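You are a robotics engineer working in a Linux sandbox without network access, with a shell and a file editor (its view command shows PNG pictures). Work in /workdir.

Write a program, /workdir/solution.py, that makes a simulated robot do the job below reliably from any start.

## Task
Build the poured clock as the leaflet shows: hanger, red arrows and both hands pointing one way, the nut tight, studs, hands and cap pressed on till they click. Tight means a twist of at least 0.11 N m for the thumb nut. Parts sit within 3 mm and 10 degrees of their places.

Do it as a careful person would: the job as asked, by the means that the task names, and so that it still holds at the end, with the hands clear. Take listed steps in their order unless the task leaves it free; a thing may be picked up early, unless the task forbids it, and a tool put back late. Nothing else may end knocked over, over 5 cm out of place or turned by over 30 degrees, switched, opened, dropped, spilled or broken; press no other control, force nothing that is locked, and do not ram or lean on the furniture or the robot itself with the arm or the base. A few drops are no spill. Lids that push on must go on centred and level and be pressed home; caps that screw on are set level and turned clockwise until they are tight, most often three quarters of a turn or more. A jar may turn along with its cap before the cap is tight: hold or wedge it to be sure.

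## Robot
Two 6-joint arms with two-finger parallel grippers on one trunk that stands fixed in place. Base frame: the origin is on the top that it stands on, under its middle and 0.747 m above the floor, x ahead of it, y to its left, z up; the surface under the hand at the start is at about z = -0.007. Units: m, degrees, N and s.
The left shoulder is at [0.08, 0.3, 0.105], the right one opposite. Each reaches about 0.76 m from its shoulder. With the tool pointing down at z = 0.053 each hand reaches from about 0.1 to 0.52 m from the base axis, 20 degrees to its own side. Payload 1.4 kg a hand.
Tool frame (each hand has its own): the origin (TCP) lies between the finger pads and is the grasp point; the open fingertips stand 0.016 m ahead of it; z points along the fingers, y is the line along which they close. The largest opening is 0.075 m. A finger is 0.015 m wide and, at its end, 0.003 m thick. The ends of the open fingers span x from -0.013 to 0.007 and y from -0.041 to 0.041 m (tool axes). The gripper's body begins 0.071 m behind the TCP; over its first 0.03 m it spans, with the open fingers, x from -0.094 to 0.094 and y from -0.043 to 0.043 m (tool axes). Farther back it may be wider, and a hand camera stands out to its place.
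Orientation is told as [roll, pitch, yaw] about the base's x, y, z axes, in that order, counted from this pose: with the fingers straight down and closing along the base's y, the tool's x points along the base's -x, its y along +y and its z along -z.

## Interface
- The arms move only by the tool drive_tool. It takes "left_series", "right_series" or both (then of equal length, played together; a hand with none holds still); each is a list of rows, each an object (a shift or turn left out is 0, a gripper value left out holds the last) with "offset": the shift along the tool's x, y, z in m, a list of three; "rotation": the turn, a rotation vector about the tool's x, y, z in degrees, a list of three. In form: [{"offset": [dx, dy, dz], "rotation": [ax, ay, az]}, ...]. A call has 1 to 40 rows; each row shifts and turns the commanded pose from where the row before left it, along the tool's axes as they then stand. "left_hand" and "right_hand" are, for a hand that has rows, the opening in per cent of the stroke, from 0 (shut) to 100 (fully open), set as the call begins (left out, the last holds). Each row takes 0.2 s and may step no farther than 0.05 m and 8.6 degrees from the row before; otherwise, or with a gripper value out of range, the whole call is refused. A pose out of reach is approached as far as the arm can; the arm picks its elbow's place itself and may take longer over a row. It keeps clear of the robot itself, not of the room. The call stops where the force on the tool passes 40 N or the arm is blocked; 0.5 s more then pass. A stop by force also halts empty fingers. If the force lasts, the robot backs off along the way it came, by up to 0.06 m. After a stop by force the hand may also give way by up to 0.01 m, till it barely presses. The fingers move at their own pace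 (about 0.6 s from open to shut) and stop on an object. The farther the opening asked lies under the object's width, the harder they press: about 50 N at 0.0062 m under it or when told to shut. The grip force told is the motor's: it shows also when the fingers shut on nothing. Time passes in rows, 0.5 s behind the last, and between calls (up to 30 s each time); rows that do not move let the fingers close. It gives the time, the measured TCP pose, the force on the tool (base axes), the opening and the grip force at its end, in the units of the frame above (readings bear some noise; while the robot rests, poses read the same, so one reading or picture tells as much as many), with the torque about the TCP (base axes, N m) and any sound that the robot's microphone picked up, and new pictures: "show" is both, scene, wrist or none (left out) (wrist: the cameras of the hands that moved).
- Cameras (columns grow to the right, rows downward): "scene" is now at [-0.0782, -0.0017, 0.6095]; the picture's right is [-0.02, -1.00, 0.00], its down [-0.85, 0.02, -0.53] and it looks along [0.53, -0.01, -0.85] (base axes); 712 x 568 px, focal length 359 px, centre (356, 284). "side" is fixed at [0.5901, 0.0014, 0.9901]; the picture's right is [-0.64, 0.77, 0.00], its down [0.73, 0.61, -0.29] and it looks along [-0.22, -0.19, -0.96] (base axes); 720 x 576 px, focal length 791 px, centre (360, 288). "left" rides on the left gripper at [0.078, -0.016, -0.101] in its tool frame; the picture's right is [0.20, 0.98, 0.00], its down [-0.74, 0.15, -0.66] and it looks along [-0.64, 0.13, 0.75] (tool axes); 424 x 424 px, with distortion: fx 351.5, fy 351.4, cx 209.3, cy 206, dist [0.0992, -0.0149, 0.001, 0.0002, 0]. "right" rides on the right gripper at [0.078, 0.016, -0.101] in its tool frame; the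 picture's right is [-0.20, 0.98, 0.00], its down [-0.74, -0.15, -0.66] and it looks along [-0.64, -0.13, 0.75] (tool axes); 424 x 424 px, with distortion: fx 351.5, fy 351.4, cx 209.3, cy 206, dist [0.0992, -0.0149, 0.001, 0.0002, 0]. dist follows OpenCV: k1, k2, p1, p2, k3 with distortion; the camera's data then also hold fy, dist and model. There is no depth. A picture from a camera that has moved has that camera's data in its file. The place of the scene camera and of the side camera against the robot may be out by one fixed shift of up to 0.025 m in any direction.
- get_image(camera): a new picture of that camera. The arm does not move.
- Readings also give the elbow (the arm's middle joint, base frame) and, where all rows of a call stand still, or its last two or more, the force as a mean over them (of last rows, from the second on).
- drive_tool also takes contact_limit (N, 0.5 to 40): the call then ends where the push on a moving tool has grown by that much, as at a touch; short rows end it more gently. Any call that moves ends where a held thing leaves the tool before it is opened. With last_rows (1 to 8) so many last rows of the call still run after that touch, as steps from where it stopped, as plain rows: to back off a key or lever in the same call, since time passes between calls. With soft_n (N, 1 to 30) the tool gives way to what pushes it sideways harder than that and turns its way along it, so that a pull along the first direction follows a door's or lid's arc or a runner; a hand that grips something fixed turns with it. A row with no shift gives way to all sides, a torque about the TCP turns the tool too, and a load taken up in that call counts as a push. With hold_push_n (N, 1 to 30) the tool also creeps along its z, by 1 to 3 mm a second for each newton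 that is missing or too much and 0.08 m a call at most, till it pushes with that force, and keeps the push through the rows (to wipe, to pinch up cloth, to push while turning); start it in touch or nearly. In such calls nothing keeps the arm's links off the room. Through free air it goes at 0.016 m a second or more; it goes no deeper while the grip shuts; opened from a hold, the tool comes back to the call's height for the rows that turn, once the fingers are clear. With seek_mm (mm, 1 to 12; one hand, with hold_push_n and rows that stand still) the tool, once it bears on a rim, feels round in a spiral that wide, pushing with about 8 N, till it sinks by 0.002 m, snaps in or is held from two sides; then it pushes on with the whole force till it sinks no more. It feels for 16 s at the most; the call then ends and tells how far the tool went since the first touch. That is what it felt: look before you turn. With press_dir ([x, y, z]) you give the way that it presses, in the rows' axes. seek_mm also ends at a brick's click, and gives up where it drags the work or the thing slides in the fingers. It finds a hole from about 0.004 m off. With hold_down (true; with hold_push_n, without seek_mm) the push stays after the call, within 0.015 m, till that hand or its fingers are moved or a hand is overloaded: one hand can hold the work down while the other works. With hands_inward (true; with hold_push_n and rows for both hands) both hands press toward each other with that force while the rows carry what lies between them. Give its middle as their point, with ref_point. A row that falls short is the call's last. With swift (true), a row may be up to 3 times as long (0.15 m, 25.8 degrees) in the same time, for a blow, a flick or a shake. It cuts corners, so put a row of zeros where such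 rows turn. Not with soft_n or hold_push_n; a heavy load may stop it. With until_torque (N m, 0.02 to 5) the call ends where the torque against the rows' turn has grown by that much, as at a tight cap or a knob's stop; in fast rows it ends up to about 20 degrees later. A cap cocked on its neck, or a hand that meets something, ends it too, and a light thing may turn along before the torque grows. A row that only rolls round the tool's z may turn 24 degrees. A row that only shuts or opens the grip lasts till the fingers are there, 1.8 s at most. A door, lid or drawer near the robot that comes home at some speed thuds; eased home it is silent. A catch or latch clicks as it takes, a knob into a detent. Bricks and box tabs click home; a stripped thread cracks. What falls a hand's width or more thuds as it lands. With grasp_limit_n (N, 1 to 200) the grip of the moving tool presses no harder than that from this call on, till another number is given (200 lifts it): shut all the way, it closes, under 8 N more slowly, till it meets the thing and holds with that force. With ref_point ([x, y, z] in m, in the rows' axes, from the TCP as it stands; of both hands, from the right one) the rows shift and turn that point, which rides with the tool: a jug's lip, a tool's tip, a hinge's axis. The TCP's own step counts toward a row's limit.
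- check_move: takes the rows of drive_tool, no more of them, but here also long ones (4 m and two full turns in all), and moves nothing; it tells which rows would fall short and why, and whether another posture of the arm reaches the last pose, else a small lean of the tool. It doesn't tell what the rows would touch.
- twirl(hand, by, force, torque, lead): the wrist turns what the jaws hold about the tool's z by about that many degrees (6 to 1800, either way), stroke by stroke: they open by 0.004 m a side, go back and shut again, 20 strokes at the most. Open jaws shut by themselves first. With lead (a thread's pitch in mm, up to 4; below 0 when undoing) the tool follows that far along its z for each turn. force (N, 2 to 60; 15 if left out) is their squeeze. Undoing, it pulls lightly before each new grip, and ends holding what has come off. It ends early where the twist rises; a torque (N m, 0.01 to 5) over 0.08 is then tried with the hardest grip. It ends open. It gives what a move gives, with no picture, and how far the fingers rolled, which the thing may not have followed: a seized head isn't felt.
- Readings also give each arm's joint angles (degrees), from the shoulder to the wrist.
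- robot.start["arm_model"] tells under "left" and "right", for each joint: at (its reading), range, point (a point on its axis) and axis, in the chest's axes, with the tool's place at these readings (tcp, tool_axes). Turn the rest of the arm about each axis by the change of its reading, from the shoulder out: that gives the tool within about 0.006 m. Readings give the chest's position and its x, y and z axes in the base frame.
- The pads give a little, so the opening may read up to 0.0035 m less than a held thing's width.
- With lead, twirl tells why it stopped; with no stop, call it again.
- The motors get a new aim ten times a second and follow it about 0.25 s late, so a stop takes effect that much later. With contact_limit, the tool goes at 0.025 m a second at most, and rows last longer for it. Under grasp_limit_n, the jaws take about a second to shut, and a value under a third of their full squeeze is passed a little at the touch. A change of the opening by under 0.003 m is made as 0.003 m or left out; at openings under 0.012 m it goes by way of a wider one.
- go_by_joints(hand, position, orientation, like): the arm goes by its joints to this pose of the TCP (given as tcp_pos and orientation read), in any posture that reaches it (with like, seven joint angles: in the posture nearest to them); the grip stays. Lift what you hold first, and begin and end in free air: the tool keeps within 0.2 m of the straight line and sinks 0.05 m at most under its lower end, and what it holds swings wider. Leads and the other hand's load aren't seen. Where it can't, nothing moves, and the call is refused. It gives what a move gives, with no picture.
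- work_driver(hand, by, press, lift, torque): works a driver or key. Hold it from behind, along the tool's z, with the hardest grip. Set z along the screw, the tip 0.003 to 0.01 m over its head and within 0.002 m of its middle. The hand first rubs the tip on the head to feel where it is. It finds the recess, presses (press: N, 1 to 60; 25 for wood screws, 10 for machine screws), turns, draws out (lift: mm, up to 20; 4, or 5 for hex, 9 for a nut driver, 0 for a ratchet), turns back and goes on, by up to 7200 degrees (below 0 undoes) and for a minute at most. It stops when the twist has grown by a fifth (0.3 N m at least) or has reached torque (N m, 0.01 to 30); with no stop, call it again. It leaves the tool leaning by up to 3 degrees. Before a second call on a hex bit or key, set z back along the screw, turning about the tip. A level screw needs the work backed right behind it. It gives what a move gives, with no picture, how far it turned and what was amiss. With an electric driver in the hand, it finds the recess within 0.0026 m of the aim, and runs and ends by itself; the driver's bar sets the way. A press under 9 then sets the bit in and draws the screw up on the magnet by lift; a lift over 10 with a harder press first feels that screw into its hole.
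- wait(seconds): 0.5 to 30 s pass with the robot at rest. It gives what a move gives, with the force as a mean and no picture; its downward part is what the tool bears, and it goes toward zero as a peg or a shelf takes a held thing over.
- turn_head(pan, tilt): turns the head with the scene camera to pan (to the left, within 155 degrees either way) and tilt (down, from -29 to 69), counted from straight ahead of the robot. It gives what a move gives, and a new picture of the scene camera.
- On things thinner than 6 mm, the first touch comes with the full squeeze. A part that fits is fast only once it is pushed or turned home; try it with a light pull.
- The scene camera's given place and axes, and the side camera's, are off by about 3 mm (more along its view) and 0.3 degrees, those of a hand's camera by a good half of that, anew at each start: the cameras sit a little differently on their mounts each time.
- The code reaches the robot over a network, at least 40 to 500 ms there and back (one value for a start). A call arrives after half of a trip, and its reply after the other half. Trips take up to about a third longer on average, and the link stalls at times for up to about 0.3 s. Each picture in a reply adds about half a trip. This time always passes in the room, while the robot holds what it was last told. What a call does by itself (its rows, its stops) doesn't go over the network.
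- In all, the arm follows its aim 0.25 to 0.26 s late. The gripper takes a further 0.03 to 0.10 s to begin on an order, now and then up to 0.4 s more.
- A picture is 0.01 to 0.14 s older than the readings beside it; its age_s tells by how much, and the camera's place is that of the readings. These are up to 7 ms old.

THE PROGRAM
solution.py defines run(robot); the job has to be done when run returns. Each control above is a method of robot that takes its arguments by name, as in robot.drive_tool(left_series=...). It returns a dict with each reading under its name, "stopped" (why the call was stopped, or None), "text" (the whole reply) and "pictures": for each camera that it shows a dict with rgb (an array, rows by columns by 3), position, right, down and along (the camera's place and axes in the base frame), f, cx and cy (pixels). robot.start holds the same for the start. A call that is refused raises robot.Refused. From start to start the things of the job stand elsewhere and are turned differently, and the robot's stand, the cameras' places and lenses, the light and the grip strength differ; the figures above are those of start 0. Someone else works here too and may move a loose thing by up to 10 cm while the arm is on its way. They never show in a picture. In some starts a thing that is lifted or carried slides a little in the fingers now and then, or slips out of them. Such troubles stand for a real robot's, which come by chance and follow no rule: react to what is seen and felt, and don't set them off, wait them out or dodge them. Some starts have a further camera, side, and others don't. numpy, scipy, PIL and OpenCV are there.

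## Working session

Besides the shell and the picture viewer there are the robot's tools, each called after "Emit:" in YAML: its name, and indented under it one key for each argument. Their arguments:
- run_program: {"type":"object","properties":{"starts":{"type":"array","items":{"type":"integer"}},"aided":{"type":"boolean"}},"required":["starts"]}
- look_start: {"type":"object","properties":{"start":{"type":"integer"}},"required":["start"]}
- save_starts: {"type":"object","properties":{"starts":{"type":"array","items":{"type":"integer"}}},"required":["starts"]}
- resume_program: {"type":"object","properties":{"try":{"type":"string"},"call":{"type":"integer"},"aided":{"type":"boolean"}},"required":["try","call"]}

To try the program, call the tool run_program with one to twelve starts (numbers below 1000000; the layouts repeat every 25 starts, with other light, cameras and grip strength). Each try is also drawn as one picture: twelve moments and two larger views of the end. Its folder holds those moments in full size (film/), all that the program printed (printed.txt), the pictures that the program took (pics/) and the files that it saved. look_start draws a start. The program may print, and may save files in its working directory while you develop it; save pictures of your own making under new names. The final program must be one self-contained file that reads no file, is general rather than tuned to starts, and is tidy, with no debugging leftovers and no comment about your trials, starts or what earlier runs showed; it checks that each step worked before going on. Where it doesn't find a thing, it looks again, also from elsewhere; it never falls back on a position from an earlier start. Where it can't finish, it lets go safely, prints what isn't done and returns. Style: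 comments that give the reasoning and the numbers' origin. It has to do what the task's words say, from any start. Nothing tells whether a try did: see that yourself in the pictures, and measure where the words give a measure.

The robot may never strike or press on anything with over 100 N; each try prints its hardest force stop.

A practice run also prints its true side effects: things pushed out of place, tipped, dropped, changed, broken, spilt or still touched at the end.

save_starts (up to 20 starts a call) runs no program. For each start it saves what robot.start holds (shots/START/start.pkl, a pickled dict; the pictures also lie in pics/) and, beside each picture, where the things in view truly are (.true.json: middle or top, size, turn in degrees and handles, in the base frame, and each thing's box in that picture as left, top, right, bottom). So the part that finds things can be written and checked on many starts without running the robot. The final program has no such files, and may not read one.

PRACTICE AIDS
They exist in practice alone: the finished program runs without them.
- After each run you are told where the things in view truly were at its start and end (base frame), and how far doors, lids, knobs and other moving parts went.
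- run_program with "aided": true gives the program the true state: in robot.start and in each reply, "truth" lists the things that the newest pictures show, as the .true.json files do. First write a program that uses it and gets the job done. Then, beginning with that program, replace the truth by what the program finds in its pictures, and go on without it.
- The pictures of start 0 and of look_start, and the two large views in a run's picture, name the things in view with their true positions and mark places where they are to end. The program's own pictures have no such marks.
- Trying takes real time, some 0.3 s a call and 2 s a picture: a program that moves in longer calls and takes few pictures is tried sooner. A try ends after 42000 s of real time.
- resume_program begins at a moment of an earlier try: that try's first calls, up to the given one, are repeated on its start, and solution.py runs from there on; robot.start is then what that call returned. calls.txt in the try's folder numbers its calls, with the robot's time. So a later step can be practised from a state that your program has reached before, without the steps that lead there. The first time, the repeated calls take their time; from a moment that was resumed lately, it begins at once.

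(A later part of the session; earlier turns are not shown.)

```bash
cd /workdir; cat src/e_arm.py src/f_world.py
```

```text
# ------------------------------------------------------------------ one arm

# Rough mass (kg) and centre of links 2 to 6, for the torque of their weight.
MASSES = [(1.4, (0, 0, 132)), (1.0, (-30, 0, 122)), (0.45, (-40, 0, 37)), (0.4, (0, 0, 0)),
          (0.7, (5, 0, 75))]
# Under that torque a joint droops by its backlash, which a small torque (N m) takes up, and by
# some give per N m. These were fitted to the hand cameras' pictures of things that stand still.
BACKLASH, TAKE_UP = 0.2 * DEG, np.repeat([0.5, 0.15], 3)
GIVE = DEG * np.repeat([0.045, 0.2], 3)
# How far else a joint may be from its reading: a fixed offset, a share of its droop, two terms
# that vary with its angle, and play, which is new after each move.
JOINT_DOUBT = np.array([DEG * np.repeat([0.8, 2.7], 3), [0.25] * 6, *[[0.2 * DEG] * 6] * 2])
PLAY = DEG * np.array([0.16, 0.08, 0.1, 0.16, 0.15, 0.15])
FOOT_TILT = twist(DEG * np.array([0, 0, 0, 0.12, -0.95, 0]))    # from the same fit, for both arms
# Friction leaves each joint this far short of its command, so commands lead by as much. The
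# lead builds up over the joint's first travel. Both were measured with small steps.
FRICTION = DEG * np.array([0.18, 0.28, 0.27, 0.20, 0.15, 0.20])
FRICTION_TRAVEL = DEG * np.array([0.17, 0.05, 0.05, 0.07, 0.05, 0.07])
STIFFNESS = 1000 * np.array([80, 80, 80, 10, 10, 10])   # N mm a radian, from pressing on a top
DIAL_WEIGHT = 0.8                       # N, from the arm's sag; the other parts hardly count
ROW_GRAIN = doubt(0.1, 0.1, 0.01, 0.01)     # finer parts of a row get lost on the way
MOST_TRIM = doubt(7, 7, 2, 2)           # more than friction explains; it would press with 4 N
PARKED = DEG * np.array([0, -26, 72, 78, 0, 0])     # high over its own foot, out of the head's view
# Sections of a finger: z, far x, inner and outer y from its pad. The near x is always 7.
FINGER = np.array([[14.5, -4, 0, 3], [-13, -28, 0.8, 7.5], [-45, -58, 3, 21], [-72, -84, 8, 27]])


def finger_hulls(opening, margin=0):
    return np.array([[(x, side * (opening / 2 + y), z) for z, far, inner, outer in FINGER
                      for x in (far - margin, 7 + margin) for y in (inner - margin, outer + margin)]
                     for side in (-1, 1)])


def finger_points(opening):
    points = []
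    for z in (14.5, 10, 5, -1, -8, -16, -25, -35, -45):
        far, inner, outer = (np.interp(-z, -FINGER[:, 0], FINGER[:, k]) for k in (1, 2, 3))
        ys = np.outer([-1, 1], opening / 2 + np.array([inner, outer])).ravel()
        points.append(at_height(grid(np.linspace(far, 7, 3 if z > 0 else 5), ys), z))
    return np.concatenate(points)


def body_points(side, opening):
    """The gripper behind its fingers: racks that slide out with them, motor and camera."""
    half = max(43, opening / 2 + 28)
    return np.r_[at_height(grid(np.linspace(-72, 7, 5), (-opening / 2 - 25, opening / 2 + 25)), -60),
                 at_height(grid(np.linspace(-93, 6, 6), np.linspace(-half, half, 5)), -71),
                 at_height(grid([-94], np.linspace(-half, half, 5)), -50),
                 at_height(grid((-93, -44, 6), (-half, half)), -88),
                 np.concatenate([at_height(circle(62, -44, 0, 8), z) for z in (-115, -142, -169, -195)]),
                 np.concatenate([at_height(circle(width, 80, -16 * side, 10), z)
                                 for width, z in ((28, -88), (38, -100), (34, -122))]),
                 at_height(grid((10, 30, 50), (-10, 10)), -95)]


def arm_points(side, joints):
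    """Points round the wrist's motors, the forearm and the elbow, in base axes."""
    links = link_poses(side, joints)
    wrist = np.array([*itertools.product((-105, -35), (-40, 40), (-35, 40, 105)),
                      *itertools.product([40], (-39, -13, 13, 39), range(-35, 106, 28))])
    forearm = np.array([*itertools.product((-85, -30), (-30, 30), (-10, 70, 150, 220)),
                        *itertools.product((-30, 30), (-36, 36), (-30, 30))])
    return np.concatenate([apply(links[3], wrist), apply(links[2], forearm)], -2)


class Arm:
    """Drives one arm by true poses, and is the frame of its tool."""

    def __init__(self, robot, belief, name):
        self.robot, self.belief, self.name = robot, belief, name
        self.side = side = 1 if name == "left" else -1
        self.axis = np.array([LINKS[0][0][X], side * ARM_Y])
        self.terms = belief.add(JOINT_DOUBT.ravel()).reshape(JOINT_DOUBT.shape)
        belief.mean[self.terms[1]] = 1
        self.play = belief.add(PLAY)
        self.foot = Frame(belief, None, shift(*self.axis) @ FOOT_TILT, doubt(3, 2, 0.18))
        mount = shift(78, -16 * side, -101)
        mount[:3, :3] = Rotation.from_matrix(np.transpose([
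            [0.203 * side, 0.979, 0], [-0.739, 0.153 * side, -0.656],
            [-0.6426, 0.133 * side, 0.7545]])).as_matrix()
        self.camera = Frame(belief, self, mount @ shift(z=-1.1), doubt(1, 2.1, 0.16, 0.16))
        self.held, self.clicked = None, False
        self.joints = np.zeros(6)
        self.read(robot.start)
        self.restart()

    def restart(self):
        """After a stop, or a call that steers itself, the robot's command is where the arm is."""
        self.command, self.aim = self.reading, self.joints
        self.slack = self.trim = np.zeros(6)

    def resync(self):
        """In free air the arm is within a few millimetres of the robot's command, which the
        one kept here is eased toward. After a stop under load it may be far out."""
        error = untwist(inv(link_poses(self.side, self.aim)[6]) @ self.reading)
        self.command = self.command @ twist(error * (0.2 if (abs(error) < MOST_TRIM).all() else 1))

    def read(self, reply):
        self.reading = shift(*np.multiply(reply[self.name + "_tcp_pos"], 1000))
        self.reading[:3, :3] = Rotation.from_euler(
            "xyz", reply[self.name + "_orientation"], degrees=True).as_matrix() @ DOWN[:3, :3]
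        self.opening = 1000 * reply[self.name + "_opening"]
        self.clicked |= any(word in str(reply.get("heard")) for word in ("snap", "click"))
        self.leant = any(self.name in key and "leant" in key for key in reply)
        joints = joints_for(self.side, self.reading)
        kept = np.exp(-abs(joints - self.joints) / (0.6 * DEG) - 0.05)
        stretched = np.interp(joints[2] / DEG, (22, 32), (3, 1))    # the model holds less well there
        self.belief.fade(self.play, kept, stretched * PLAY * np.sqrt(1 - kept ** 2))
        self.joints, self.pattern, self.known = joints, self.patterns(joints), {}

    def patterns(self, joints):
        """What the terms of JOINT_DOUBT are multiplied by in a posture."""
        links = link_poses(self.side, joints)
        torque, mass, moment = np.zeros(joints.shape), 0, 0
        for k in range(5, 0, -1):
            mass += MASSES[k - 1][0]
            moment = moment + MASSES[k - 1][0] * (links[k] @ [*MASSES[k - 1][1], 1])[..., :3]
            lever = (moment - mass * links[k][..., :3, 3]) / 1000
            torque[..., k] = (np.cross(lever, [0, 0, -9.81]) * links[k][..., :3, LINKS[k][1]]).sum(-1)
        swing = joints - DEG * np.array([0, 20, 90, 60, 0, 0])      # from a usual posture
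        droop = BACKLASH * np.tanh(torque / TAKE_UP) + GIVE * torque
        return np.stack([np.ones(joints.shape), droop, np.sin(swing), 1 - np.cos(swing)], -2)

    @property
    def true_joints(self):
        mean = self.belief.mean
        return self.joints + (self.pattern * mean[self.terms]).sum(0) + mean[self.play]

    @property
    def base(self):
        """Carries the model of the arm to where its foot truly stands."""
        return self.foot.pose @ shift(*-self.axis)

    def state(self):
        mean, joints = self.belief.mean, self.true_joints
        key = len(mean), *joints, *mean[self.foot.index]
            links = self.base @ link_poses(self.side, joints)
            axes = np.array([link[:3, axis] for link, (_, axis) in zip(links, LINKS)])
            screws = np.c_[np.cross(links[:6, :3, 3], axes), axes].T
            slopes = self.foot.state()[1]
            slopes[:, self.terms] = screws[:, None] * self.pattern
            slopes[:, self.play] = screws
            self.known = {key: (links[6], slopes)}
        return tuple(part.copy() for part in self.known[key])

    @property
    def pose(self):
        return self.state()[0]

    @property
    def shape(self):
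        left, right = finger_hulls(self.opening, 0.4)
        return Shape(99).solid(left).solid(right)

    @property
    def load(self):
        """The corners of the held part in tool axes."""
        return apply(self.held.within(self), self.held.shape.corners) if self.held else None

    def joints_at(self, tool):
        """The joint readings at which the tool truly has this pose."""
        true = joints = joints_for(self.side, inv(self.base) @ tool)
        for _ in range(2):
            joints = true - (self.patterns(joints) * self.belief.mean[self.terms]).sum(-2)
        return joints

    def tool_at(self, joints):
        joints = joints + (self.patterns(joints) * self.belief.mean[self.terms]).sum(-2)
        return self.base @ link_poses(self.side, joints)[6]

    def lead(self, postures, points, forces):
        """The joints are springs: their aims lead by this much to put out forces (base axes)
        at points of the tool."""
        links = self.base @ link_poses(self.side, postures)
        points = (links[6] @ points[..., None])[:, :3, 0]
        return np.transpose([(np.cross(points - link[:, :3, 3], forces) * link[:, :3, axis]).sum(1)
                             for link, (_, axis) in zip(links, LINKS)]) / STIFFNESS

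    def series(self, steps):
        return {self.name + "_series": [{"offset": (step[:3] / 1000).tolist(),
                                         "rotation": (step[3:] / DEG).tolist()} for step in steps]}

    def allows(self, postures):
        """Whether the robot, which keeps clear of itself, lets the arm take these postures."""
        postures = postures[np.isfinite(postures).all(1)]
        tools = link_poses(self.side, postures)[6]
        if (apply(tools, np.array([[0, 0, 0], -TCP]))[..., X] > 260).all():
            return True
        lead = np.linspace([self.aim, PARKED], [PARKED, postures[0]], 3, False, axis=1)
        tools = [self.command, *link_poses(self.side, lead.reshape(6, 6))[6], *tools]
        steps = [untwist(inv(a) @ b) for a, b in zip(tools, tools[1:])]
        try:
            text = self.robot.check_move(**self.series(steps))["text"]
        except self.robot.Refused:
            return False
        short = re.search(r"short: rows? [\d, to]*?(\d+) \(", text)
        log("   check", text[:90]) if "every" not in text else 0  #dev
        return not short or int(short[1]) <= 6

    def drive(self, postures, opening=None, skips=2, **options):
        """Moves through the joint readings, one to a row. The robot's command carries over
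        from call to call, so it is kept here too."""
        if not np.isfinite(postures).all():
            raise Trouble(f"a pose is out of the {self.name} arm's reach")
        if opening is not None:
            options[self.name + "_hand"] = float(np.clip(100 * opening / STROKE, 0, 100))
        tools = link_poses(self.side, np.array([self.aim, *postures]))[6]
        postures = np.concatenate([
            np.linspace(start, end, 1 + len(between(*ends, 42, 7.8 * DEG)))[1:]
            for start, end, *ends in zip([self.aim, *postures], postures, tools, tools[1:])])
        aims, commands, steps = [self.aim, *np.clip(postures[:40], *RANGES)], [self.command], []
        weight = DIAL_WEIGHT if self.held and self.held.name == "dial" else 0
        leads = self.lead(postures[:40], np.array([0, 0, 68, 1]), [0, 0, weight])
        for last, aim, lead in zip(aims, aims[1:], leads):
            self.slack = np.clip(self.slack + (aim - last) / FRICTION_TRAVEL, -1, 1)
            command = link_poses(self.side, np.clip(aim + lead + FRICTION * self.slack, *RANGES))[6]
            step = untwist(inv(commands[-1]) @ command)
            step /= max(1, norm(step[:3]) / 49, norm(step[3:]) / (8.5 * DEG))   # the next row catches up
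            steps.append(ROW_GRAIN * np.round(step / ROW_GRAIN))
            commands.append(commands[-1] @ twist(steps[-1]))
        try:
            reply = self.robot.drive_tool(**self.series(steps), **options)
        except self.robot.Refused as refusal:
            raise Trouble(f"the robot refused a move: {refusal}") from refusal
        self.aim, self.command, count = aims[-1], commands[-1], len(steps)
        self.read(reply)
        log_move(self, count, options, reply)  #dev
        reach = " ".join(str(reply[key]) for key in reply if "out of reach" in key)
        short = re.search(r"row (\d+): ([^;]*); short by ([\d.]+) m and ([\d.]+) deg", reach)
        if reply["stopped"] or reach and not short:
            self.restart()
            raise Stopped(f"the {self.name} arm stopped: {reply['stopped'] or reach}")
        if short:
            # The call ended part way through that row. A degree counts like 4 mm.
            count, step = int(short[1]), steps[int(short[1]) - 1]
            missing = min(1, (1000 * float(short[3]) + 4 * float(short[4]))
                          / (norm(step[:3]) + 4 * norm(step[3:]) / DEG + 1e-9))
            self.aim = aims[count] + missing * (aims[count - 1] - aims[count])
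            self.command = commands[count - 1] @ twist((1 - missing) * step)
            if abs(self.aim - postures[-1]).max() < 2.5 * DEG:
                return
            if not skips or count == len(postures):
                raise Stopped(f"the {self.name} arm fell short: {short[2]}")
        if count < len(postures):
            self.drive(postures[count:], None, skips - bool(short), **options)

    def follow(self, poses, free=True, **options):
        """Moves through true poses. If the tool is free, what it is off its aim is partly sag
        and partly chance, and most of it is trimmed away; else it is a push, and is not."""
        if free:
            error = untwist(inv(self.pose) @ self.tool_at(self.aim))
            self.trim = np.clip(0.7 * self.trim + 0.3 * error, -MOST_TRIM, MOST_TRIM)
        self.drive(self.joints_at(np.array([*poses, poses[-1]]) @ twist(self.trim)), **options)

    def push(self, point, forces, turns=(0, 0, 0), start=None):
        """Pushes with these forces, one to a row, at a point that touches something, while the
        tool turns about it by these rotation vectors (all in base axes)."""
        turns = twist(np.pad(np.broadcast_to(turns, np.shape(forces)), [(0, 0), (3, 0)]))
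        tools = shift(*point) @ turns @ shift(*-point) @ self.tool_at(self.joints if start is None else start)
        postures = joints_for(self.side, inv(self.base) @ tools)
        self.drive(self.joints_at(tools) + self.lead(postures, inv(tools) @ [*point, 1], forces))

    def move(self, goal, step=12.0, **options):
        self.follow(between(self.pose, goal, step), **options)

    def set_opening(self, opening, **options):
        self.slack = np.zeros(6)        # else the hand would creep on meanwhile
        self.drive([self.aim] * 3, opening, **options)


def between(start, end, step=20.0, turn_step=7 * DEG):
    """Poses along the straight way from one pose to another, without the first."""
    way = end[:3, 3] - start[:3, 3]
    swing = untwist(inv(start) @ end) * [0, 0, 0, 1, 1, 1]
    count = int(np.ceil(max(norm(way) / step, norm(swing) / turn_step, 1e-9)))
    return np.array([shift(*way * k / count) @ start @ twist(swing * k / count)
                     for k in range(1, count + 1)])
# ------------------------------------------------------------------ the table and what is on it

class World:
    """Keeps track of the things by the cameras."""

    def __init__(self, robot):
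        self.robot = robot
        self.belief = belief = Belief()
        self.random = np.random.default_rng(0)
        self.arms = [Arm(robot, belief, name) for name in ("left", "right")]
        self.table = Frame(belief, None, shift(z=-5), doubt(z=4))
        # The head camera is out by one shift of up to 25 mm, and sits loosely on its mount.
        self.head = Frame(belief, Frame(belief, None, np.eye(4), doubt(10, 10)), np.eye(4),
                          doubt(2, 4, 0.25, 0.25))
        self.things = []
        self.reference = {}             # the table's colour in each camera's pictures
        self.sought = None              # a thing that may have been pushed or dropped

    def new(self, name):
        self.things.append(Thing(self.belief, name, SHAPES[name]))
        return self.things[-1]

    def placed(self):
        return {thing: thing.pose for thing in self.things
                if thing.rests_on(self.table) or isinstance(thing.parent, Arm)}

    def picture(self, arm=None, data=None):
        """A picture of an arm's camera or of the head's, with the robot masked out."""
        name = arm.name if arm else "scene"
        data = data or self.robot.get_image(camera=name)["pictures"][name]
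        seen = self.reference.setdefault(name, [])
        if (colour := table_colour(data["rgb"])) is not None:
            seen.append(colour)
        reference = np.median(seen, 0) if seen else np.array([-0.08, -0.18, 4.8])
        if arm:
            picture = Picture(data, arm.camera, reference)
            picture.clear[345:] = 0             # the gripper's body fills these rows
            hulls = apply(inv(arm.camera.within(arm)), finger_hulls(arm.opening, 1))
        else:
            head = copy.copy(self.head)         # shares the unknowns, keeps this picture's pose
            head.local = shift(*np.multiply(data["position"], 1000))
            head.local[:3, :3] = Rotation.from_matrix(np.transpose(
                [data["right"], data["down"], data["along"]])).as_matrix()
            picture = Picture(data, head, reference)
            hulls = [apply(inv(head.pose), hull) for each in self.arms
                     for hull in self.arm_hulls(each)]
        for hull in hulls:
            picture.fill(picture.clear, hull, 0)
        return picture

    @staticmethod
    def arm_hulls(arm):
        links = arm.base @ link_poses(arm.side, arm.true_joints)
        half = max(43, arm.opening / 2 + 28)
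        boxes = [(0, (-35, 50), (-40, 40), (-90, 30)), (1, (-30, 30), (-35, 35), (0, 295)),
                 (2, (-85, -30), (-30, 30), (-10, 260)), (3, (-100, 35), (-38, 38), (-30, 105)),
                 (6, (-75, -13), (-31, 31), (-195, -85)), (6, (-90, 7), (-half, half), (-88, -50))]
        return [apply(links[k], np.array(list(itertools.product(*spans)))) for k, *spans in boxes]

    def fit(self, picture, thing, span=99):
        """Fits one thing near where it is believed to be. Gives how well it fits, or 0 if it
        is not seen there; the belief changes only with a good fit."""
        belief = self.belief
        mean, cov, blockers = belief.mean, belief.cov, self.placed()
        outline = Outline(picture, thing, blockers)
        if (count := len(outline.edges)) < 16:
            return 0
        riders = (Outline(picture, other, blockers) for other in blockers if other.rests_on(thing))
        change = rough_fit(outline, riders, self.random, span)
        if np.any(change):
            belief.mean = mean + change
            outline = Outline(picture, thing, self.placed())
        merit = 0
        if len(outline.edges) >= 16:
            share = fine_fit(outline, mean) * min(1, 1.15 * len(outline.edges) / count)
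            colour = outline.colour_share()
            # Clutter puts an edge under a third of the points by chance, and under more of few.
            needed = 0.65 + 1.3 / np.sqrt(len(outline.edges))
            held = isinstance(thing.parent, Arm)        # then it is there, whatever is behind it
            mirrors = thing.name in ("hanger", "steel washer")     # these take on any colour
            merit = share + 0.3 * min(max(colour, 0.5) if held or mirrors else colour, 0.6)
            merit *= merit > needed - 0.05 * held
            log_fit(picture, outline, share, colour, merit, mean, cov)  #dev
        if not merit:
            belief.mean, belief.cov = mean, cov
        return merit

    def give_leeway(self, thing):
        """Allows for a thing having been nudged, or having slid in the fingers, unnoticed."""
        yaw = 0 if thing.name in ROUND else 6
        if isinstance(thing.parent, Arm):       # it pivots between the pads, and slides up or down
            thing.loosen([0.5, 0.2, 0.5, 2 * DEG, 6 * DEG, 2 * DEG], thing.parent.pose @ shift(z=12))
            thing.loosen(doubt(0, 2 * (thing.name != "dial"), 0, yaw * thing.name.endswith("hand")),
                         upright(thing.pose))
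        elif thing is self.sought:              # it may lie tipped over an edge
            thing.loosen(doubt(5, 3, 6, 2 * yaw), upright(thing.pose))
        elif thing.parent is self.table or thing.name in KNOBS and thing.parent.name == "board":
            thing.loosen(doubt(3, 1.5 * (thing.name in KNOBS), 0, yaw / 2, thing.local))
        else:                                   # the holder's brackets keep the movement's turn
            thing.loosen(doubt(0.4, 0, 0, yaw * (thing.name != "movement")))

    def track(self, picture, thing, edges, biggest):
        """Fits a thing where it is believed to be. Unless that fits well, it is also tried
        within its leeway, and left there if that fits clearly better."""
        belief = self.belief
        before = belief.mean, belief.cov
        merit = self.fit(picture, thing)
        edge_on = thing.name == "dial" and thing.parent is picture.camera.parent
        if merit < 1 and edges > 30 and not edge_on:
            first, (belief.mean, belief.cov) = (belief.mean, belief.cov), before
            self.give_leeway(thing)
            if biggest and edges > 100 and isinstance(arm := picture.camera.parent, Arm):
                belief.fade(arm.play, 1, 2.5 * PLAY)    # it may be the arm, in a posture new to it
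            least = 0 if isinstance(thing.parent, Arm) else 0.8 + 1.3 / np.sqrt(edges)
            if self.fit(picture, thing) > max(merit + 0.1, least):
                DEV.line += "*"  #dev
                return True
            belief.mean, belief.cov = first
        return merit > 0

    def observe(self, picture, names=SHAPES.keys() - {"leaflet"}):
        """Fits the things in the picture, the biggest first. Gives those it saw."""
        log_picture(self, picture)  #dev
        blockers = self.placed()
        sizes = {thing: len(Outline(picture, thing, blockers).edges)
                 for thing in blockers if thing.name in names}
        return {thing for thing in sorted(sizes, key=sizes.get, reverse=True)
                if sizes[thing] >= 16 and self.track(picture, thing, sizes[thing],
                                                     sizes[thing] == max(sizes.values()))}

    def spots_of(self, thing):
        """The colour spots of a thing and, with less weight, of what lies on it."""
        return np.concatenate([
            np.c_[apply(part.within(thing), part.shape.spots[:, :3]),
                  part.shape.spots[:, 3:] * [1, 1 if part is thing else 0.25]]
            for part in self.things if part is thing or part.rests_on(thing)])

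    def guesses(self, picture, thing, z):
        """Upright poses at the height z whose colours suit the picture, the best first."""
        spots = self.spots_of(thing)
        size = norm(thing.shape.corners[:, :2], axis=1).max()
        view = inv(picture.camera.pose)
        scale = picture.focal[0] / (picture.camera.pose[2, 3] - z) / 1.3      # pixels a mm
        stride = int(np.clip(size * scale / 5, 2, 16))
        blur = 1 if stride < 3 else 2 if stride < 8 else 4
        places = picture.on_level(grid(*(np.arange(4, n - 4, stride) for n in picture.size)), z)
        places = twist(np.pad(places[norm(places, axis=1) < 1100], [(0, 0), (0, 3)]))
        turns = turn(Z, np.arange(0, 360, 5) * DEG)
        merit = np.max([picture.colour_match(view @ places @ each, spots, blur)
                        for each in turns[::9]], 0)
        poses = places[np.argsort(-merit)[:60]] @ turns[:, None]
        for step in (0.12, 0.05, 0.02, 0):          # each turn finds its own best place
            merit = picture.colour_match(view @ poses, spots, blur if step > 0.03 else 1)
            best = poses[np.arange(len(turns)), merit.argmax(1)]
            nudges = grid(range(-2, 3), range(-2, 3)) * step * min(size, 100)
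            poses = twist(np.pad(nudges, [(0, 0), (0, 4)])) @ best[:, None]
        merit = merit.max(1)
        peaks = np.flatnonzero(merit >= np.max([np.roll(merit, k) for k in range(-4, 5)], 0))
        return [best[k] for k in peaks[np.argsort(-merit[peaks])][:4] if merit[k] > 0.25]

    def try_poses(self, picture, thing, choices, favours=0.0):
        """Keeps the (parent, local pose, doubt) that fits the picture best, if any does.
        Gives the merit of each, 0 where it does not fit."""
        before = thing.parent, thing.local, self.belief.mean, self.belief.cov
        merits, result = np.zeros(len(choices)), before
        for k, (choice, favour) in enumerate(zip(choices, merits + favours)):
            self.belief.mean, self.belief.cov = before[2:]
            thing.put(*choice)
            if merit := self.fit(picture, thing, 5):
                merit += favour + (picture.cover(thing) / 100 if thing.name in KNOBS else 1.6 *
                                   picture.colour_match(thing.within(picture.camera),
                                                        self.spots_of(thing), 0))
                DEV.line += f"={merit:.2f}"  #dev
            if merit > merits.max():
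                result = *choice[:2], self.belief.mean, self.belief.cov
            merits[k] = merit
        thing.parent, thing.local, self.belief.mean, self.belief.cov = result
        return merits

    def find(self, picture, thing):
        """Looks all over the picture for a thing that stands on the table or on the puck."""
        log_picture(self, picture)  #dev
        floor = self.table.pose
        z = floor[2, 3] + (35.2 if thing.name == "dial" else 0)
        sigmas = doubt(40, 2, 1, 15) if thing.name == "leaflet" else doubt(40, 0.1, 0.1, 15)
        choices = [(self.table, inv(floor) @ pose, sigmas) for pose in self.guesses(picture, thing, z)]
        return (self.try_poses(picture, thing, choices) > 0).any()

    def read_arrow(self, picture, thing):
        """Outlines repeat as a thing turns; a close picture of its red arrow settles its turn."""
        if thing.name not in ("dial", "movement"):
            return True
        arrow = thing.shape.spots[thing.shape.spots[:, 3] == RED]
        angles = np.arange(0, 360, 3 if thing.name == "dial" else 90) * DEG
        merit = picture.colour_match(thing.within(picture.camera) @ turn(Z, angles), arrow, 1)
        if merit.max() < 0.4 * arrow[:, 4].sum():
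            return False
        if merit[0] < 0.8 * merit.max():
            thing.hand_over(thing.parent, turn(Z, angles[merit.argmax()]))
            thing.loosen(doubt(0.5, 0, 0, 3))
            return bool(self.fit(picture, thing))
        return True
```

```bash
cd /workdir; cat src/g_motion.py src/h_search.py
```

```text
# ------------------------------------------------------------------ moving about

BLOCKED = 100                           # the crowding of a pose that touches something
# The leaflet is seen only from afar, and the shaft could slip between the arm's test points.
EXTRA_ROOM = {"leaflet": 6, "movement": (0, 8, 8)}


class Relief:
    """Height maps of the obstacles, grown by three margins: the least for the fingers, the
    least for the rest of the arm, and a comfortable one."""

    MARGINS = (1.2, 6, 16)
    ORIGIN, CELL, SIZE = np.array([-350, -950]), 2.0, np.array([700, 950])

    def __init__(self, floor):
        self.heights = np.stack([np.full(self.SIZE, floor + margin, np.float32)
                                 for margin in (0.2, 4, 12)])

    def add(self, shape, pose, extra=0.0):
        for planes, corners in shape.solids:
            cells = (apply(pose, corners)[:, :2] - self.ORIGIN) / self.CELL
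            planes = np.float32(planes @ inv(pose))
            slope = np.where(abs(planes[:, 2]) < 1e-5, 1e-5, planes[:, 2])
            for heights, margin in zip(self.heights, np.add(self.MARGINS, extra)):
                pad = margin / self.CELL + 2
                low = np.clip(cells.min(0) - pad, 0, self.SIZE).astype(int)
                high = np.clip(cells.max(0) + pad, 0, self.SIZE).astype(int)
                xs, ys = (np.float32(np.arange(low[k], high[k]) * self.CELL + self.ORIGIN[k])
                          for k in (X, Y))
                level = (float(margin) - planes[:, 3] - xs[:, None, None] * planes[:, 0]
                         - ys[:, None] * planes[:, 1]) / slope
                top, bottom = level[..., slope > 0].min(2), level[..., slope < 0].max(2)
                window = heights[low[0]:high[0], low[1]:high[1]]
                np.maximum(window, top, out=window, where=top > bottom)

    def height(self, points, margin):
        cells = np.clip(np.nan_to_num(points[..., :2] - self.ORIGIN) / self.CELL + 0.5,
                        0, self.SIZE - 1).astype(int)
        return self.heights[margin, cells[..., 0], cells[..., 1]]

    def touches(self, points, margin):
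        return (points[..., 2] < self.height(points, margin)).any(-1)

    def crowding(self, arm, tools, opening, load=None):
        """For tool poses: 0 with room to spare, under 8 with little, or BLOCKED."""
        base = arm.base
        joints = joints_for(arm.side, inv(base) @ tools)
        fingers = finger_points(opening)
        fingers = apply(tools, fingers if load is None else np.r_[fingers, load])
        body = apply(tools, body_points(arm.side, opening))
        rest = np.concatenate([body, apply(base, arm_points(arm.side, joints))], -2)
        # The robot may refuse to fold its gripper nearer than 62 mm to its upper arm's axis.
        near = apply(inv(base @ link_poses(arm.side, np.nan_to_num(joints))[1]),
                     np.concatenate([body, fingers[..., ::12, :]], -2))
        near[..., Z] -= np.clip(near[..., Z], 0, 264)
        near = norm(near, axis=-1).min(-1)
        folded = (near < 62) | (joints[..., 2] + joints[..., 3] > 208 * DEG)
        return np.where(self.touches(fingers, 0) | self.touches(rest, 1) | (near < 42), BLOCKED,
                        self.touches(fingers, 1) + 0.4 * self.touches(fingers, 2)
                        + self.touches(rest, 2) + 5 * folded)


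def leaning(yaw, lean):
    """Tool axes with the fingers leaning from straight down toward the direction yaw. With a
    lean above 0 the camera is on the low side."""
    return turn(Z, yaw) @ turn(Y, -np.asarray(lean)) @ DOWN


def raised(pose, height):
    return shift(z=height) @ pose


class Mover(World):
    """Brings the arms from place to place without touching anything."""

    def __init__(self, robot):
        super().__init__(robot)
        self.walls = Relief(-np.inf)
        self.last = None                # the newest picture of a hand camera

    def robot_shape(self, resting=None):
        """The head's pole, both arms' feet and their plates, and an arm resting over its foot."""
        parts = [(circle(96, corners=12), 60), (box(-110, 30, -30, 30), 700)]
        for arm in self.arms:
            y = arm.axis[Y]
            parts += [(box(20, 100, y - 110, y + 110), 20), (circle(96, *arm.axis, 12), 140)]
            parts += [(circle(120, 45, y, 8), 700), (circle(136, *arm.axis, 16), 200)] * (arm is resting)
        shape = Shape(99)
        for outline, top in parts:
            shape.solid(np.r_[at_height(outline, -20), at_height(outline, top)])
        return shape

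    def relief(self, arm=None, without=()):
        relief = Relief(self.table.pose[2, 3])
        for thing, pose in self.placed().items():
            if thing not in without and thing.rests_on(self.table):
                relief.add(thing.shape, pose, EXTRA_ROOM.get(thing.name, 0))
        if arm:
            relief.add(self.robot_shape(self.arms[arm.side > 0]), np.eye(4))
            np.maximum(relief.heights, self.walls.heights, out=relief.heights)
        return relief

    def note_walls(self, pictures):
        """The green top stands in a corner, with walls behind the leaflet and to its right."""
        points = [apply(thing.pose, thing.shape.corners) for thing in self.placed()]
        for picture in pictures:
            green = cv2.morphologyEx(np.uint8(picture.layers[0][..., TABLE] > 0.6) & picture.clear,
                                     cv2.MORPH_OPEN, np.ones((7, 7)))
            _, labels, stats, _ = cv2.connectedComponentsWithStats(green)
            green = (green > 0) & (stats[labels, cv2.CC_STAT_AREA] > 1500)
            points.append(picture.on_level(np.argwhere(green)[::3, ::-1], self.table.pose[2, 3]))
        points = np.concatenate(points)[:, :2]
        sides = ConvexHull(points[norm(points, axis=1) < 1500]).equations
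        xs, ys = (np.arange(Relief.SIZE[k]) * Relief.CELL + Relief.ORIGIN[k] for k in (X, Y))
        leaflet = self.kit["leaflet"]
        corner = leaflet.pose[:2, :2].sum(1) if leaflet.parent else np.array([1, -0.5])
        room = np.full(Relief.SIZE, np.inf)
        for nx, ny, offset in sides[sides[:, :2] @ corner > -0.5]:
            room = np.minimum(room, -nx * xs[:, None] - ny * ys - offset)
        room[(abs(xs[:, None] - 110) < 220) & (abs(abs(ys) - ARM_Y) < 70)] = 99     # the parked arms
        self.walls.heights = np.float32([np.where(room < margin, 2000, -np.inf) for margin in (12, 15, 35)])

    def route(self, arm, goal, opening):
        """Joint postures to the goal by a low arch that has room, and whether that is clear."""
        relief, load, offers = self.relief(arm), arm.load, []
        for arch, wrist in itertools.product((0, 0.12, 0.25, 0.45, 0.7, 1), (0, 1)):
            share = arch * np.array([0, 1, 1, wrist, wrist, 0])
            knots = [arm.aim, *(end + share * (PARKED - end) for end in (arm.aim, goal)), goal]
            way = np.concatenate([np.linspace(a, b, 80) for a, b in zip(knots, knots[1:])])
            tools = arm.tool_at(way)
            # Rows may be 50 mm and 8.6 degrees long; count the way in a little less than that.
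            swing = Rotation.from_matrix(np.swapaxes(tools[:-1, :3, :3], 1, 2) @ tools[1:, :3, :3])
            rows = np.r_[0, np.cumsum(np.maximum(norm(np.diff(tools[:, :3, 3], axis=0), axis=1) / 36,
                                                 swing.magnitude() / (7 * DEG)) + 1e-9)]
            crowding = relief.crowding(arm, tools[1::2], opening, load) @ np.diff(rows)[::2]
            offers.append((crowding, way, rows))
        offers.sort(key=lambda offer: offer[0] + 0.025 * offer[2][-1])
        allowed = ((crowding, way, rows) for crowding, way, rows in offers if crowding < 1.2 * BLOCKED
                   and arm.allows(way[np.searchsorted(rows, np.linspace(min(0.5, rows[-1]), rows[-1], 30))]))
        crowding, way, rows = (clear := next(allowed, None)) or offers[0]
        log(f"  route crowding {crowding:.1f} rows {rows[-1]:.1f}") if crowding > 0.3 else 0  #dev
        steps = np.linspace(0, rows[-1], int(rows[-1]) + 2)[1:]
        return np.transpose([np.interp(steps, rows, angles) for angles in way.T]), bool(clear)

    @staticmethod
    def is_parked(arm):
        return abs(arm.aim - PARKED).max() < 2 * DEG

    def park(self, arm):
        if not self.is_parked(arm):
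            arm.drive(self.route(arm, PARKED, arm.opening)[0])

    def make_way_for(self, arm):
        """Only one arm is out over the table at a time."""
        self.park(self.arms[arm.side > 0])

    def travel(self, arm, tool, opening=None):
        self.make_way_for(arm)
        goal = arm.joints_at(tool)
        if joint_room(goal) < -DEG:
            raise Trouble(f"a pose is out of the {arm.name} arm's reach")
        for _ in range(2):
            way, clear = self.route(arm, goal, opening or arm.opening)
            if clear:
                arm.trim = np.zeros(6)
                arm.drive([*way, goal, goal], opening)
                return arm.resync()
            self.park(arm)
        raise NoWay(f"there is no clear way for the {arm.name} arm")

    def look(self, arm):
        self.last = self.picture(arm)
        return self.observe(self.last)

    def viewpoint(self, arm, point, distance, slant, roll, across):
        """Cost and pose of the tool that shows the point above the gap between the fingers,
        seen at about that slant from straight above, with the wrist rolled about so far, and
        with the line of sight square to the direction across."""
        sight = (arm.camera.local @ [0, -0.25 * distance, 0.97 * distance, 1])[:3]
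        yaws, leans = grid(np.arange(0, 360, 10), np.arange(-25, 56, 8)).T * DEG
        # At the end of its reach, the hand looks down steeply only when it is rolled over.
        tools = leaning(yaws, leans) @ turn(Z, np.c_[[0, -112, 112]] * DEG)
        tools = shift(*point) @ tools.reshape(-1, 4, 4) @ shift(*-sight)
        joints = arm.joints_at(tools)
        fine = joint_room(joints) > 4 * DEG
        if not fine.any():
            return np.inf, None
        tools, joints = tools[fine], joints[fine]
        # The arm may not be calibrated yet, so it must also be clear 20 mm lower down.
        relief = self.relief(arm)
        crowding = relief.crowding(arm, raised(tools, -20), STROKE, arm.load)
        sights = ((tools @ arm.camera.local)[:, :3, 3] - point) / distance
        if distance < 260:              # a small thing must be seen down to its foot
            rays = point + sights[:, None] * np.c_[12:120:3] - [0, 0, 6]
            crowding += 5 * (rays[..., Z] < relief.height(rays, 0)).any(1)
        cost = (np.where(crowding >= BLOCKED, np.inf, 0.3 * crowding) + 0.5 * abs(joints[:, 4])
                + 2 * abs(np.arccos(sights[:, Z].clip(-1, 1)) - slant * DEG)
                + 0.5 * abs(joints[:, 5] - roll * DEG) + 6 * (sights @ across) ** 2
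                + np.interp(joints[:, 2] / DEG, (22, 32), (0.5, 0))
                + np.interp(joint_room(joints) / DEG, (4, 9), (0.5, 0)))
        return cost.min(), tools[cost.argmin()]

    def view(self, point, distance, slant=35, roll=0.0, arms=None, across=(0, 0, 0)):
        """Looks at a point with the hand camera that gets there best. Gives what it saw."""
        self.last = None
        for farther in (0, 30, 70, 150, 260) if distance < 350 else (0, -50, -100, -160):
            offers = [(*self.viewpoint(arm, point, distance + farther, slant, roll, across), arm)
                      for arm in arms or self.arms]
            # An arm that is out already is sooner there; one that holds a part sees less.
            cost, tool, arm = min(offers, key=lambda offer: offer[0] + 2 * bool(offer[2].held)
                                  + 0.4 * self.is_parked(offer[2]))
            if cost < np.inf:
                with contextlib.suppress(NoWay):
                    self.travel(arm, tool, None if arm.held else STROKE)
                    return self.look(arm)
        return set()
# ------------------------------------------------------------------ finding the kit

BIG = ("holder", "board", "dial", "movement")       # the head camera can make these out
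PANS = (0, 40, -40)                                 # together these views take in the table


class Finder(Mover):
    def __init__(self, robot):
        super().__init__(robot)
        self.kit = {name: self.new(name) for name in SHAPES if name != "stud"}
        self.studs = [self.new("stud") for _ in range(4)]
        for name, (x, y, angle) in ON_BOARD.items():
            self.kit[name].put(self.kit["board"], shift(x, y, 18) @ turn(Z, angle),
                               doubt(0.6, 0.15, 0.3, 1))
        self.specks = []                # places where a small part may be: odds against, name, point
        self.tried = []                 # and the places that have been looked at for nothing
        self.failed = []                # arms and tool poses with which taking the part went wrong
        self.done = []                  # the parts that are in their places
        self.pulled = False             # the board has been pulled nearer
        self.unsure = False             # something went wrong, so things may have moved

    def calibrate_camera(self, arm):
        """The fingers' outline tells how the camera sits on the gripper."""
        picture = self.picture(arm)
        fingers = Thing(self.belief, "fingers", finger_outline(arm.opening))
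        fingers.put(arm, np.eye(4), doubt(0.05, 0.05))
        log_picture(self, picture)  #dev
        picture.clear[:] = 1
        return self.fit(picture, fingers)

    def head_picture(self, pan, tilt=52):
        self.head.loosen(doubt(0, 0, 0.05, 0.03))
        return self.picture(None, self.robot.turn_head(pan=pan, tilt=tilt)["pictures"]["scene"])

    def look(self, arm):
        """A hand's camera sees the dial that it holds edge on, so the head looks too."""
        seen = set()
        if arm.held is self.kit["dial"]:
            x, y, _ = arm.held.middle
            pan, tilt = np.arctan2([y, 570], [x + 80, np.hypot(x + 80, y)]) / DEG
            seen = self.observe(self.head_picture(5 * round(pan / 5), min(5 * round(tilt / 5), 65)), BIG[:3])
        return seen | super().look(arm)

    def survey(self):
        """Finds everything. Both hands look at the big things, which calibrates the arms."""
        for arm in self.arms:
            self.calibrate_camera(arm)
            arm.drive(self.route(arm, PARKED, STROKE)[0], 24)
            self.calibrate_camera(arm)
        pictures = [self.head_picture(pan) for pan in PANS]
        big, sure = [self.kit[name] for name in BIG], set()
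        for picture, thing in itertools.product(pictures, big + [self.kit["leaflet"]]):
            if not thing.parent:
                self.find(picture, thing)
        self.note_walls(pictures)
        for arm, (thing, roll) in itertools.product(self.arms, zip(big, (0, 50, -50, 0))):
            if thing.parent and (norm(thing.pose[:2, 3] - arm.axis) < 620 or thing is big[0]):
                seen = self.view(thing.pose[:3, 3], 270, roll=roll, arms=[arm])
                sure |= {other for other in big if other in seen and self.read_arrow(self.last, other)}
        for thing in big:
            if thing not in sure:
                self.locate(thing)
        self.note_walls(pictures)       # again, as the head camera's shift is known by now
        self.note_puck()
        for picture, knob in itertools.product(pictures, (self.studs[0], self.kit["cap"])):
            self.note_specks(picture, knob)
        log("specks", [(round(a, 1), b, c.round()) for a, b, c in self.specks])  #dev
        for knob in self.studs + [self.kit["cap"]]:
            with contextlib.suppress(Trouble):      # it is looked for again when it is needed
                self.locate(knob)
        log_truth(*big)  #dev

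    def note_puck(self):
        """The dial lies on a puck, which it hides."""
        self.kit["puck"].put(self.kit["dial"], shift(z=-35), doubt(2))
        self.kit["puck"].hand_over(self.table)

    def confirm(self, thing, arm=None):
        """Whether a close view, first from where that arm is, shows the thing in its place."""
        for slant in (None, 35, 55)[0 if arm else 1:]:
            seen = (self.view(thing.middle, 270 if thing.name in BIG else 175, slant) if slant
                    else self.look(arm))
            if thing in seen and self.read_arrow(self.last, thing):
                return True
        return False

    def lookouts(self, near):
        """Pictures from ever farther afield: round a point, by the head, all over the table."""
        views = [(near, distance, 30) for distance in (230, 400) if near is not None] + [None]
        views += [(thing.middle * (1 + 60 / norm(thing.middle)), 250, 20)       # hidden from the head
                  for thing in self.placed() if thing.name in BIG and thing.root is thing]
        for reach, angles in ((150, (-90, -45, 0, 45, 90)), (480, (-45, 0, 45, 90))):
            views += [([*arm.axis + reach * turn(Z, arm.side * angle * DEG)[:2, X], 0], 400, 30, 0, [arm])
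                      for arm in self.arms for angle in angles]
        for view in views:
            if view is None:
                for arm in self.arms:
                    self.park(arm)
                yield from map(self.head_picture, PANS)
            else:
                self.view(*view)
                if self.last:
                    yield self.last

    def locate(self, thing):
        """Makes sure of where a thing is: someone may have moved it, or it may have fallen."""
        if thing.root is not thing:
            self.locate(thing.root)
        may_topple = thing.name in KNOBS and thing.root is not self.kit["holder"]
        self.sought = thing
        in_place, self.sought = thing.parent and not may_topple and self.confirm(thing), None
        if in_place:
            return
        near, thing.parent = thing.middle if thing.parent else None, None
        if near is not None:
            self.specks, self.tried = [(0, thing.name, near)] * may_topple, []
        if self.try_specks(thing):
            return
        for picture in self.lookouts(near):
            if thing.name not in BIG:
                self.note_specks(picture, thing)
                if self.try_specks(thing):
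                    return
            elif self.find(picture, thing) and self.confirm(thing):
                if thing.name == "dial":
                    self.note_puck()
                log_truth(thing)  #dev
                return
            thing.parent = None
        raise Trouble(f"the {thing.name} is nowhere to be seen")

    def find_specks(self, picture, thing):
        """Patches of a small part's colour and size that nothing known accounts for: the odds
        against each, and its place."""
        relief, view, placed = self.relief(), inv(picture.camera.pose), self.placed()
        known = np.concatenate([apply(pose, other.shape.spots[
            (other.shape.spots[:, 3] == thing.shape.spots[0, 3]) & (other.shape.spots[:, 4] > 0), :3])
            for other, pose in placed.items()])
        known = picture.project(apply(view, known))
        robot = self.robot_shape()
        for hull in self.arm_hulls(self.arms[0])[:3] + self.arm_hulls(self.arms[1])[:3]:
            robot.solid(hull)
        blockers = [(robot, np.eye(4))] + [(other.shape, pose) for other, pose in placed.items()
                                           if other.name == "leaflet"]
        for pixel, area in zip(*picture.patches(thing)):
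            ray = picture.on_level(np.tile(pixel, (23, 1)), self.table.pose[Z, 3] + np.c_[52:6:-2])
            # It may lie on anything that the ray passes closely over, or on the table behind.
            ground = relief.height(ray, 0)
            likely = np.diff(ray[:, Z] - 9.1 < ground, prepend=0) > 0
            likely[-1] = ground[-1] < self.table.pose[Z, 3] + 1
            for point in ray[likely]:
                scale = picture.focal[0] / apply(view, point[None])[0, Z]
                size = area / scale ** 2 / ConvexHull(thing.shape.corners[:, :2]).volume / 1.27
                if (0.08 < size < 3.5 and norm(point) < 1100
                        and (norm(known - pixel, axis=1) > 6 * scale + 3).all()
                        and not hidden(point[None], picture.camera.pose[:3, 3], blockers)):
                    yield abs(np.log(size)) + min((point - ray[-1])[Z] / 16, 1), point

    def note_specks(self, picture, thing):
        for odds, point in self.find_specks(picture, thing):
            odds += 1.5 * sum(norm(point - place) < 14 for place in self.tried)
            if odds < 3.3:
                self.specks.append((odds, thing.name, point))

    def speck_near(self, thing, point, within):
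        """The place of a patch like the thing in the newest picture, if one is near the point."""
        specks = [(odds + norm(place - point) / 10, *place)
                  for odds, place in (self.find_specks(self.last, thing) if self.last else [])
                  if norm(place - point) < within and odds < 2]
        return specks and min(specks)[1:]

    def try_specks(self, thing):
        """Looks at the likeliest places. A drop of paint can pass for a knob from one side,
        and a knob on its side for an upright one, so a look from elsewhere decides."""
        for _ in range(10):
            specks = [speck for speck in self.specks if speck[1] == thing.name]
            if not specks:
                break
            point = min(specks, key=lambda speck: speck[0])[2]
            self.specks = [speck for speck in self.specks
                           if speck[1] != thing.name or norm(speck[2] - point) > 14]
            self.view(point, 170, 25)
            if place := self.speck_near(thing, point, 25):
                favours = self.identify(thing, np.array(place))
            if thing.parent:
                point, thing.parent = thing.middle, None
                for slant, roll in ((65, 60), (45, -60)):       # the first may show it in shadow
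                    self.view(point, 140, slant, roll)
                    if self.last:
                        self.identify(thing, point, favours)
                    if thing.parent:
                        log_truth(thing)  #dev
                        return True
                    if not self.speck_near(thing, point, 8):
                        break
            self.tried.append(point)
        return False

    def tell_ends(self, knob):
        """Only from its side can one see which way round a knob lies."""
        point, axis, parent = knob.middle, knob.pose[:3, Z], knob.parent
        local, knob.parent = knob.within(parent), None
        self.view(point, 150, 25, across=axis)
        if self.last:
            self.identify(knob, point)
        if not knob.parent:
            knob.put(parent, local, doubt(1.5, 0.15, 0.3, 10, local))
        log_truth(knob)  #dev

    def identify(self, thing, point, favours=0.0):
        """Places the thing if the newest picture shows it in line with the point, lying in any
        way. Gives how much worse than the best each of the ways fits."""
        pixel = self.last.project(apply(inv(self.last.camera.pose), point[None]))
        (parent, z), choices = self.support(point, thing), []
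        for lying in resting_poses(thing):
            middle = apply(lying, thing.shape.middle[None])[0]
            place = upright(inv(parent.pose) @ shift(*self.last.on_level(pixel, z + middle[Z])[0, :2], z))
            any_way = thing.name in ROUND and abs(lying[Z, Z]) > 0.5
            sigmas = doubt(np.ptp(thing.shape.corners[:, Y]) / 7, 0.15, 0.3, 0 if any_way else 15, lying)
            choices += [(parent, place @ turn(Z, angle * DEG) @ shift(*-middle[:2]) @ lying, sigmas)
                        for angle in range(0, 360, 360 if any_way else 30)]
        # Seen end on, a lying knob looks like one that stands, as most do.
        standing = np.r_[0.12, np.zeros(len(choices) - 2), 0.08] if thing.name in KNOBS else 0
        merits = self.try_poses(self.last, thing, choices, favours + standing)
        if merits.max() < (1.6 if thing.name in KNOBS else 1.05):
            thing.parent = None
        return np.maximum(merits - merits.max(), -0.3)

    def support(self, point, without):
        """What a small thing at this place lies on, and the height of that."""
        best = self.table, self.table.pose[Z, 3]
        for thing, pose in self.placed().items():
            if thing.name in BIG + ("puck",) and thing is not without and thing.rests_on(self.table):
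                for planes, corners in thing.shape.solids:
                    top = corners[:, Z].max()
                    inside = planes @ [*apply(inv(pose), point[None])[0, :2], top - 1, 1]
                    wide = np.ptp(corners[:, :2], axis=0).min() > 20
                    if wide and inside.max() < 0 and pose[Z, 3] + top > best[1]:
                        best = thing, pose[Z, 3] + top
        return best
```

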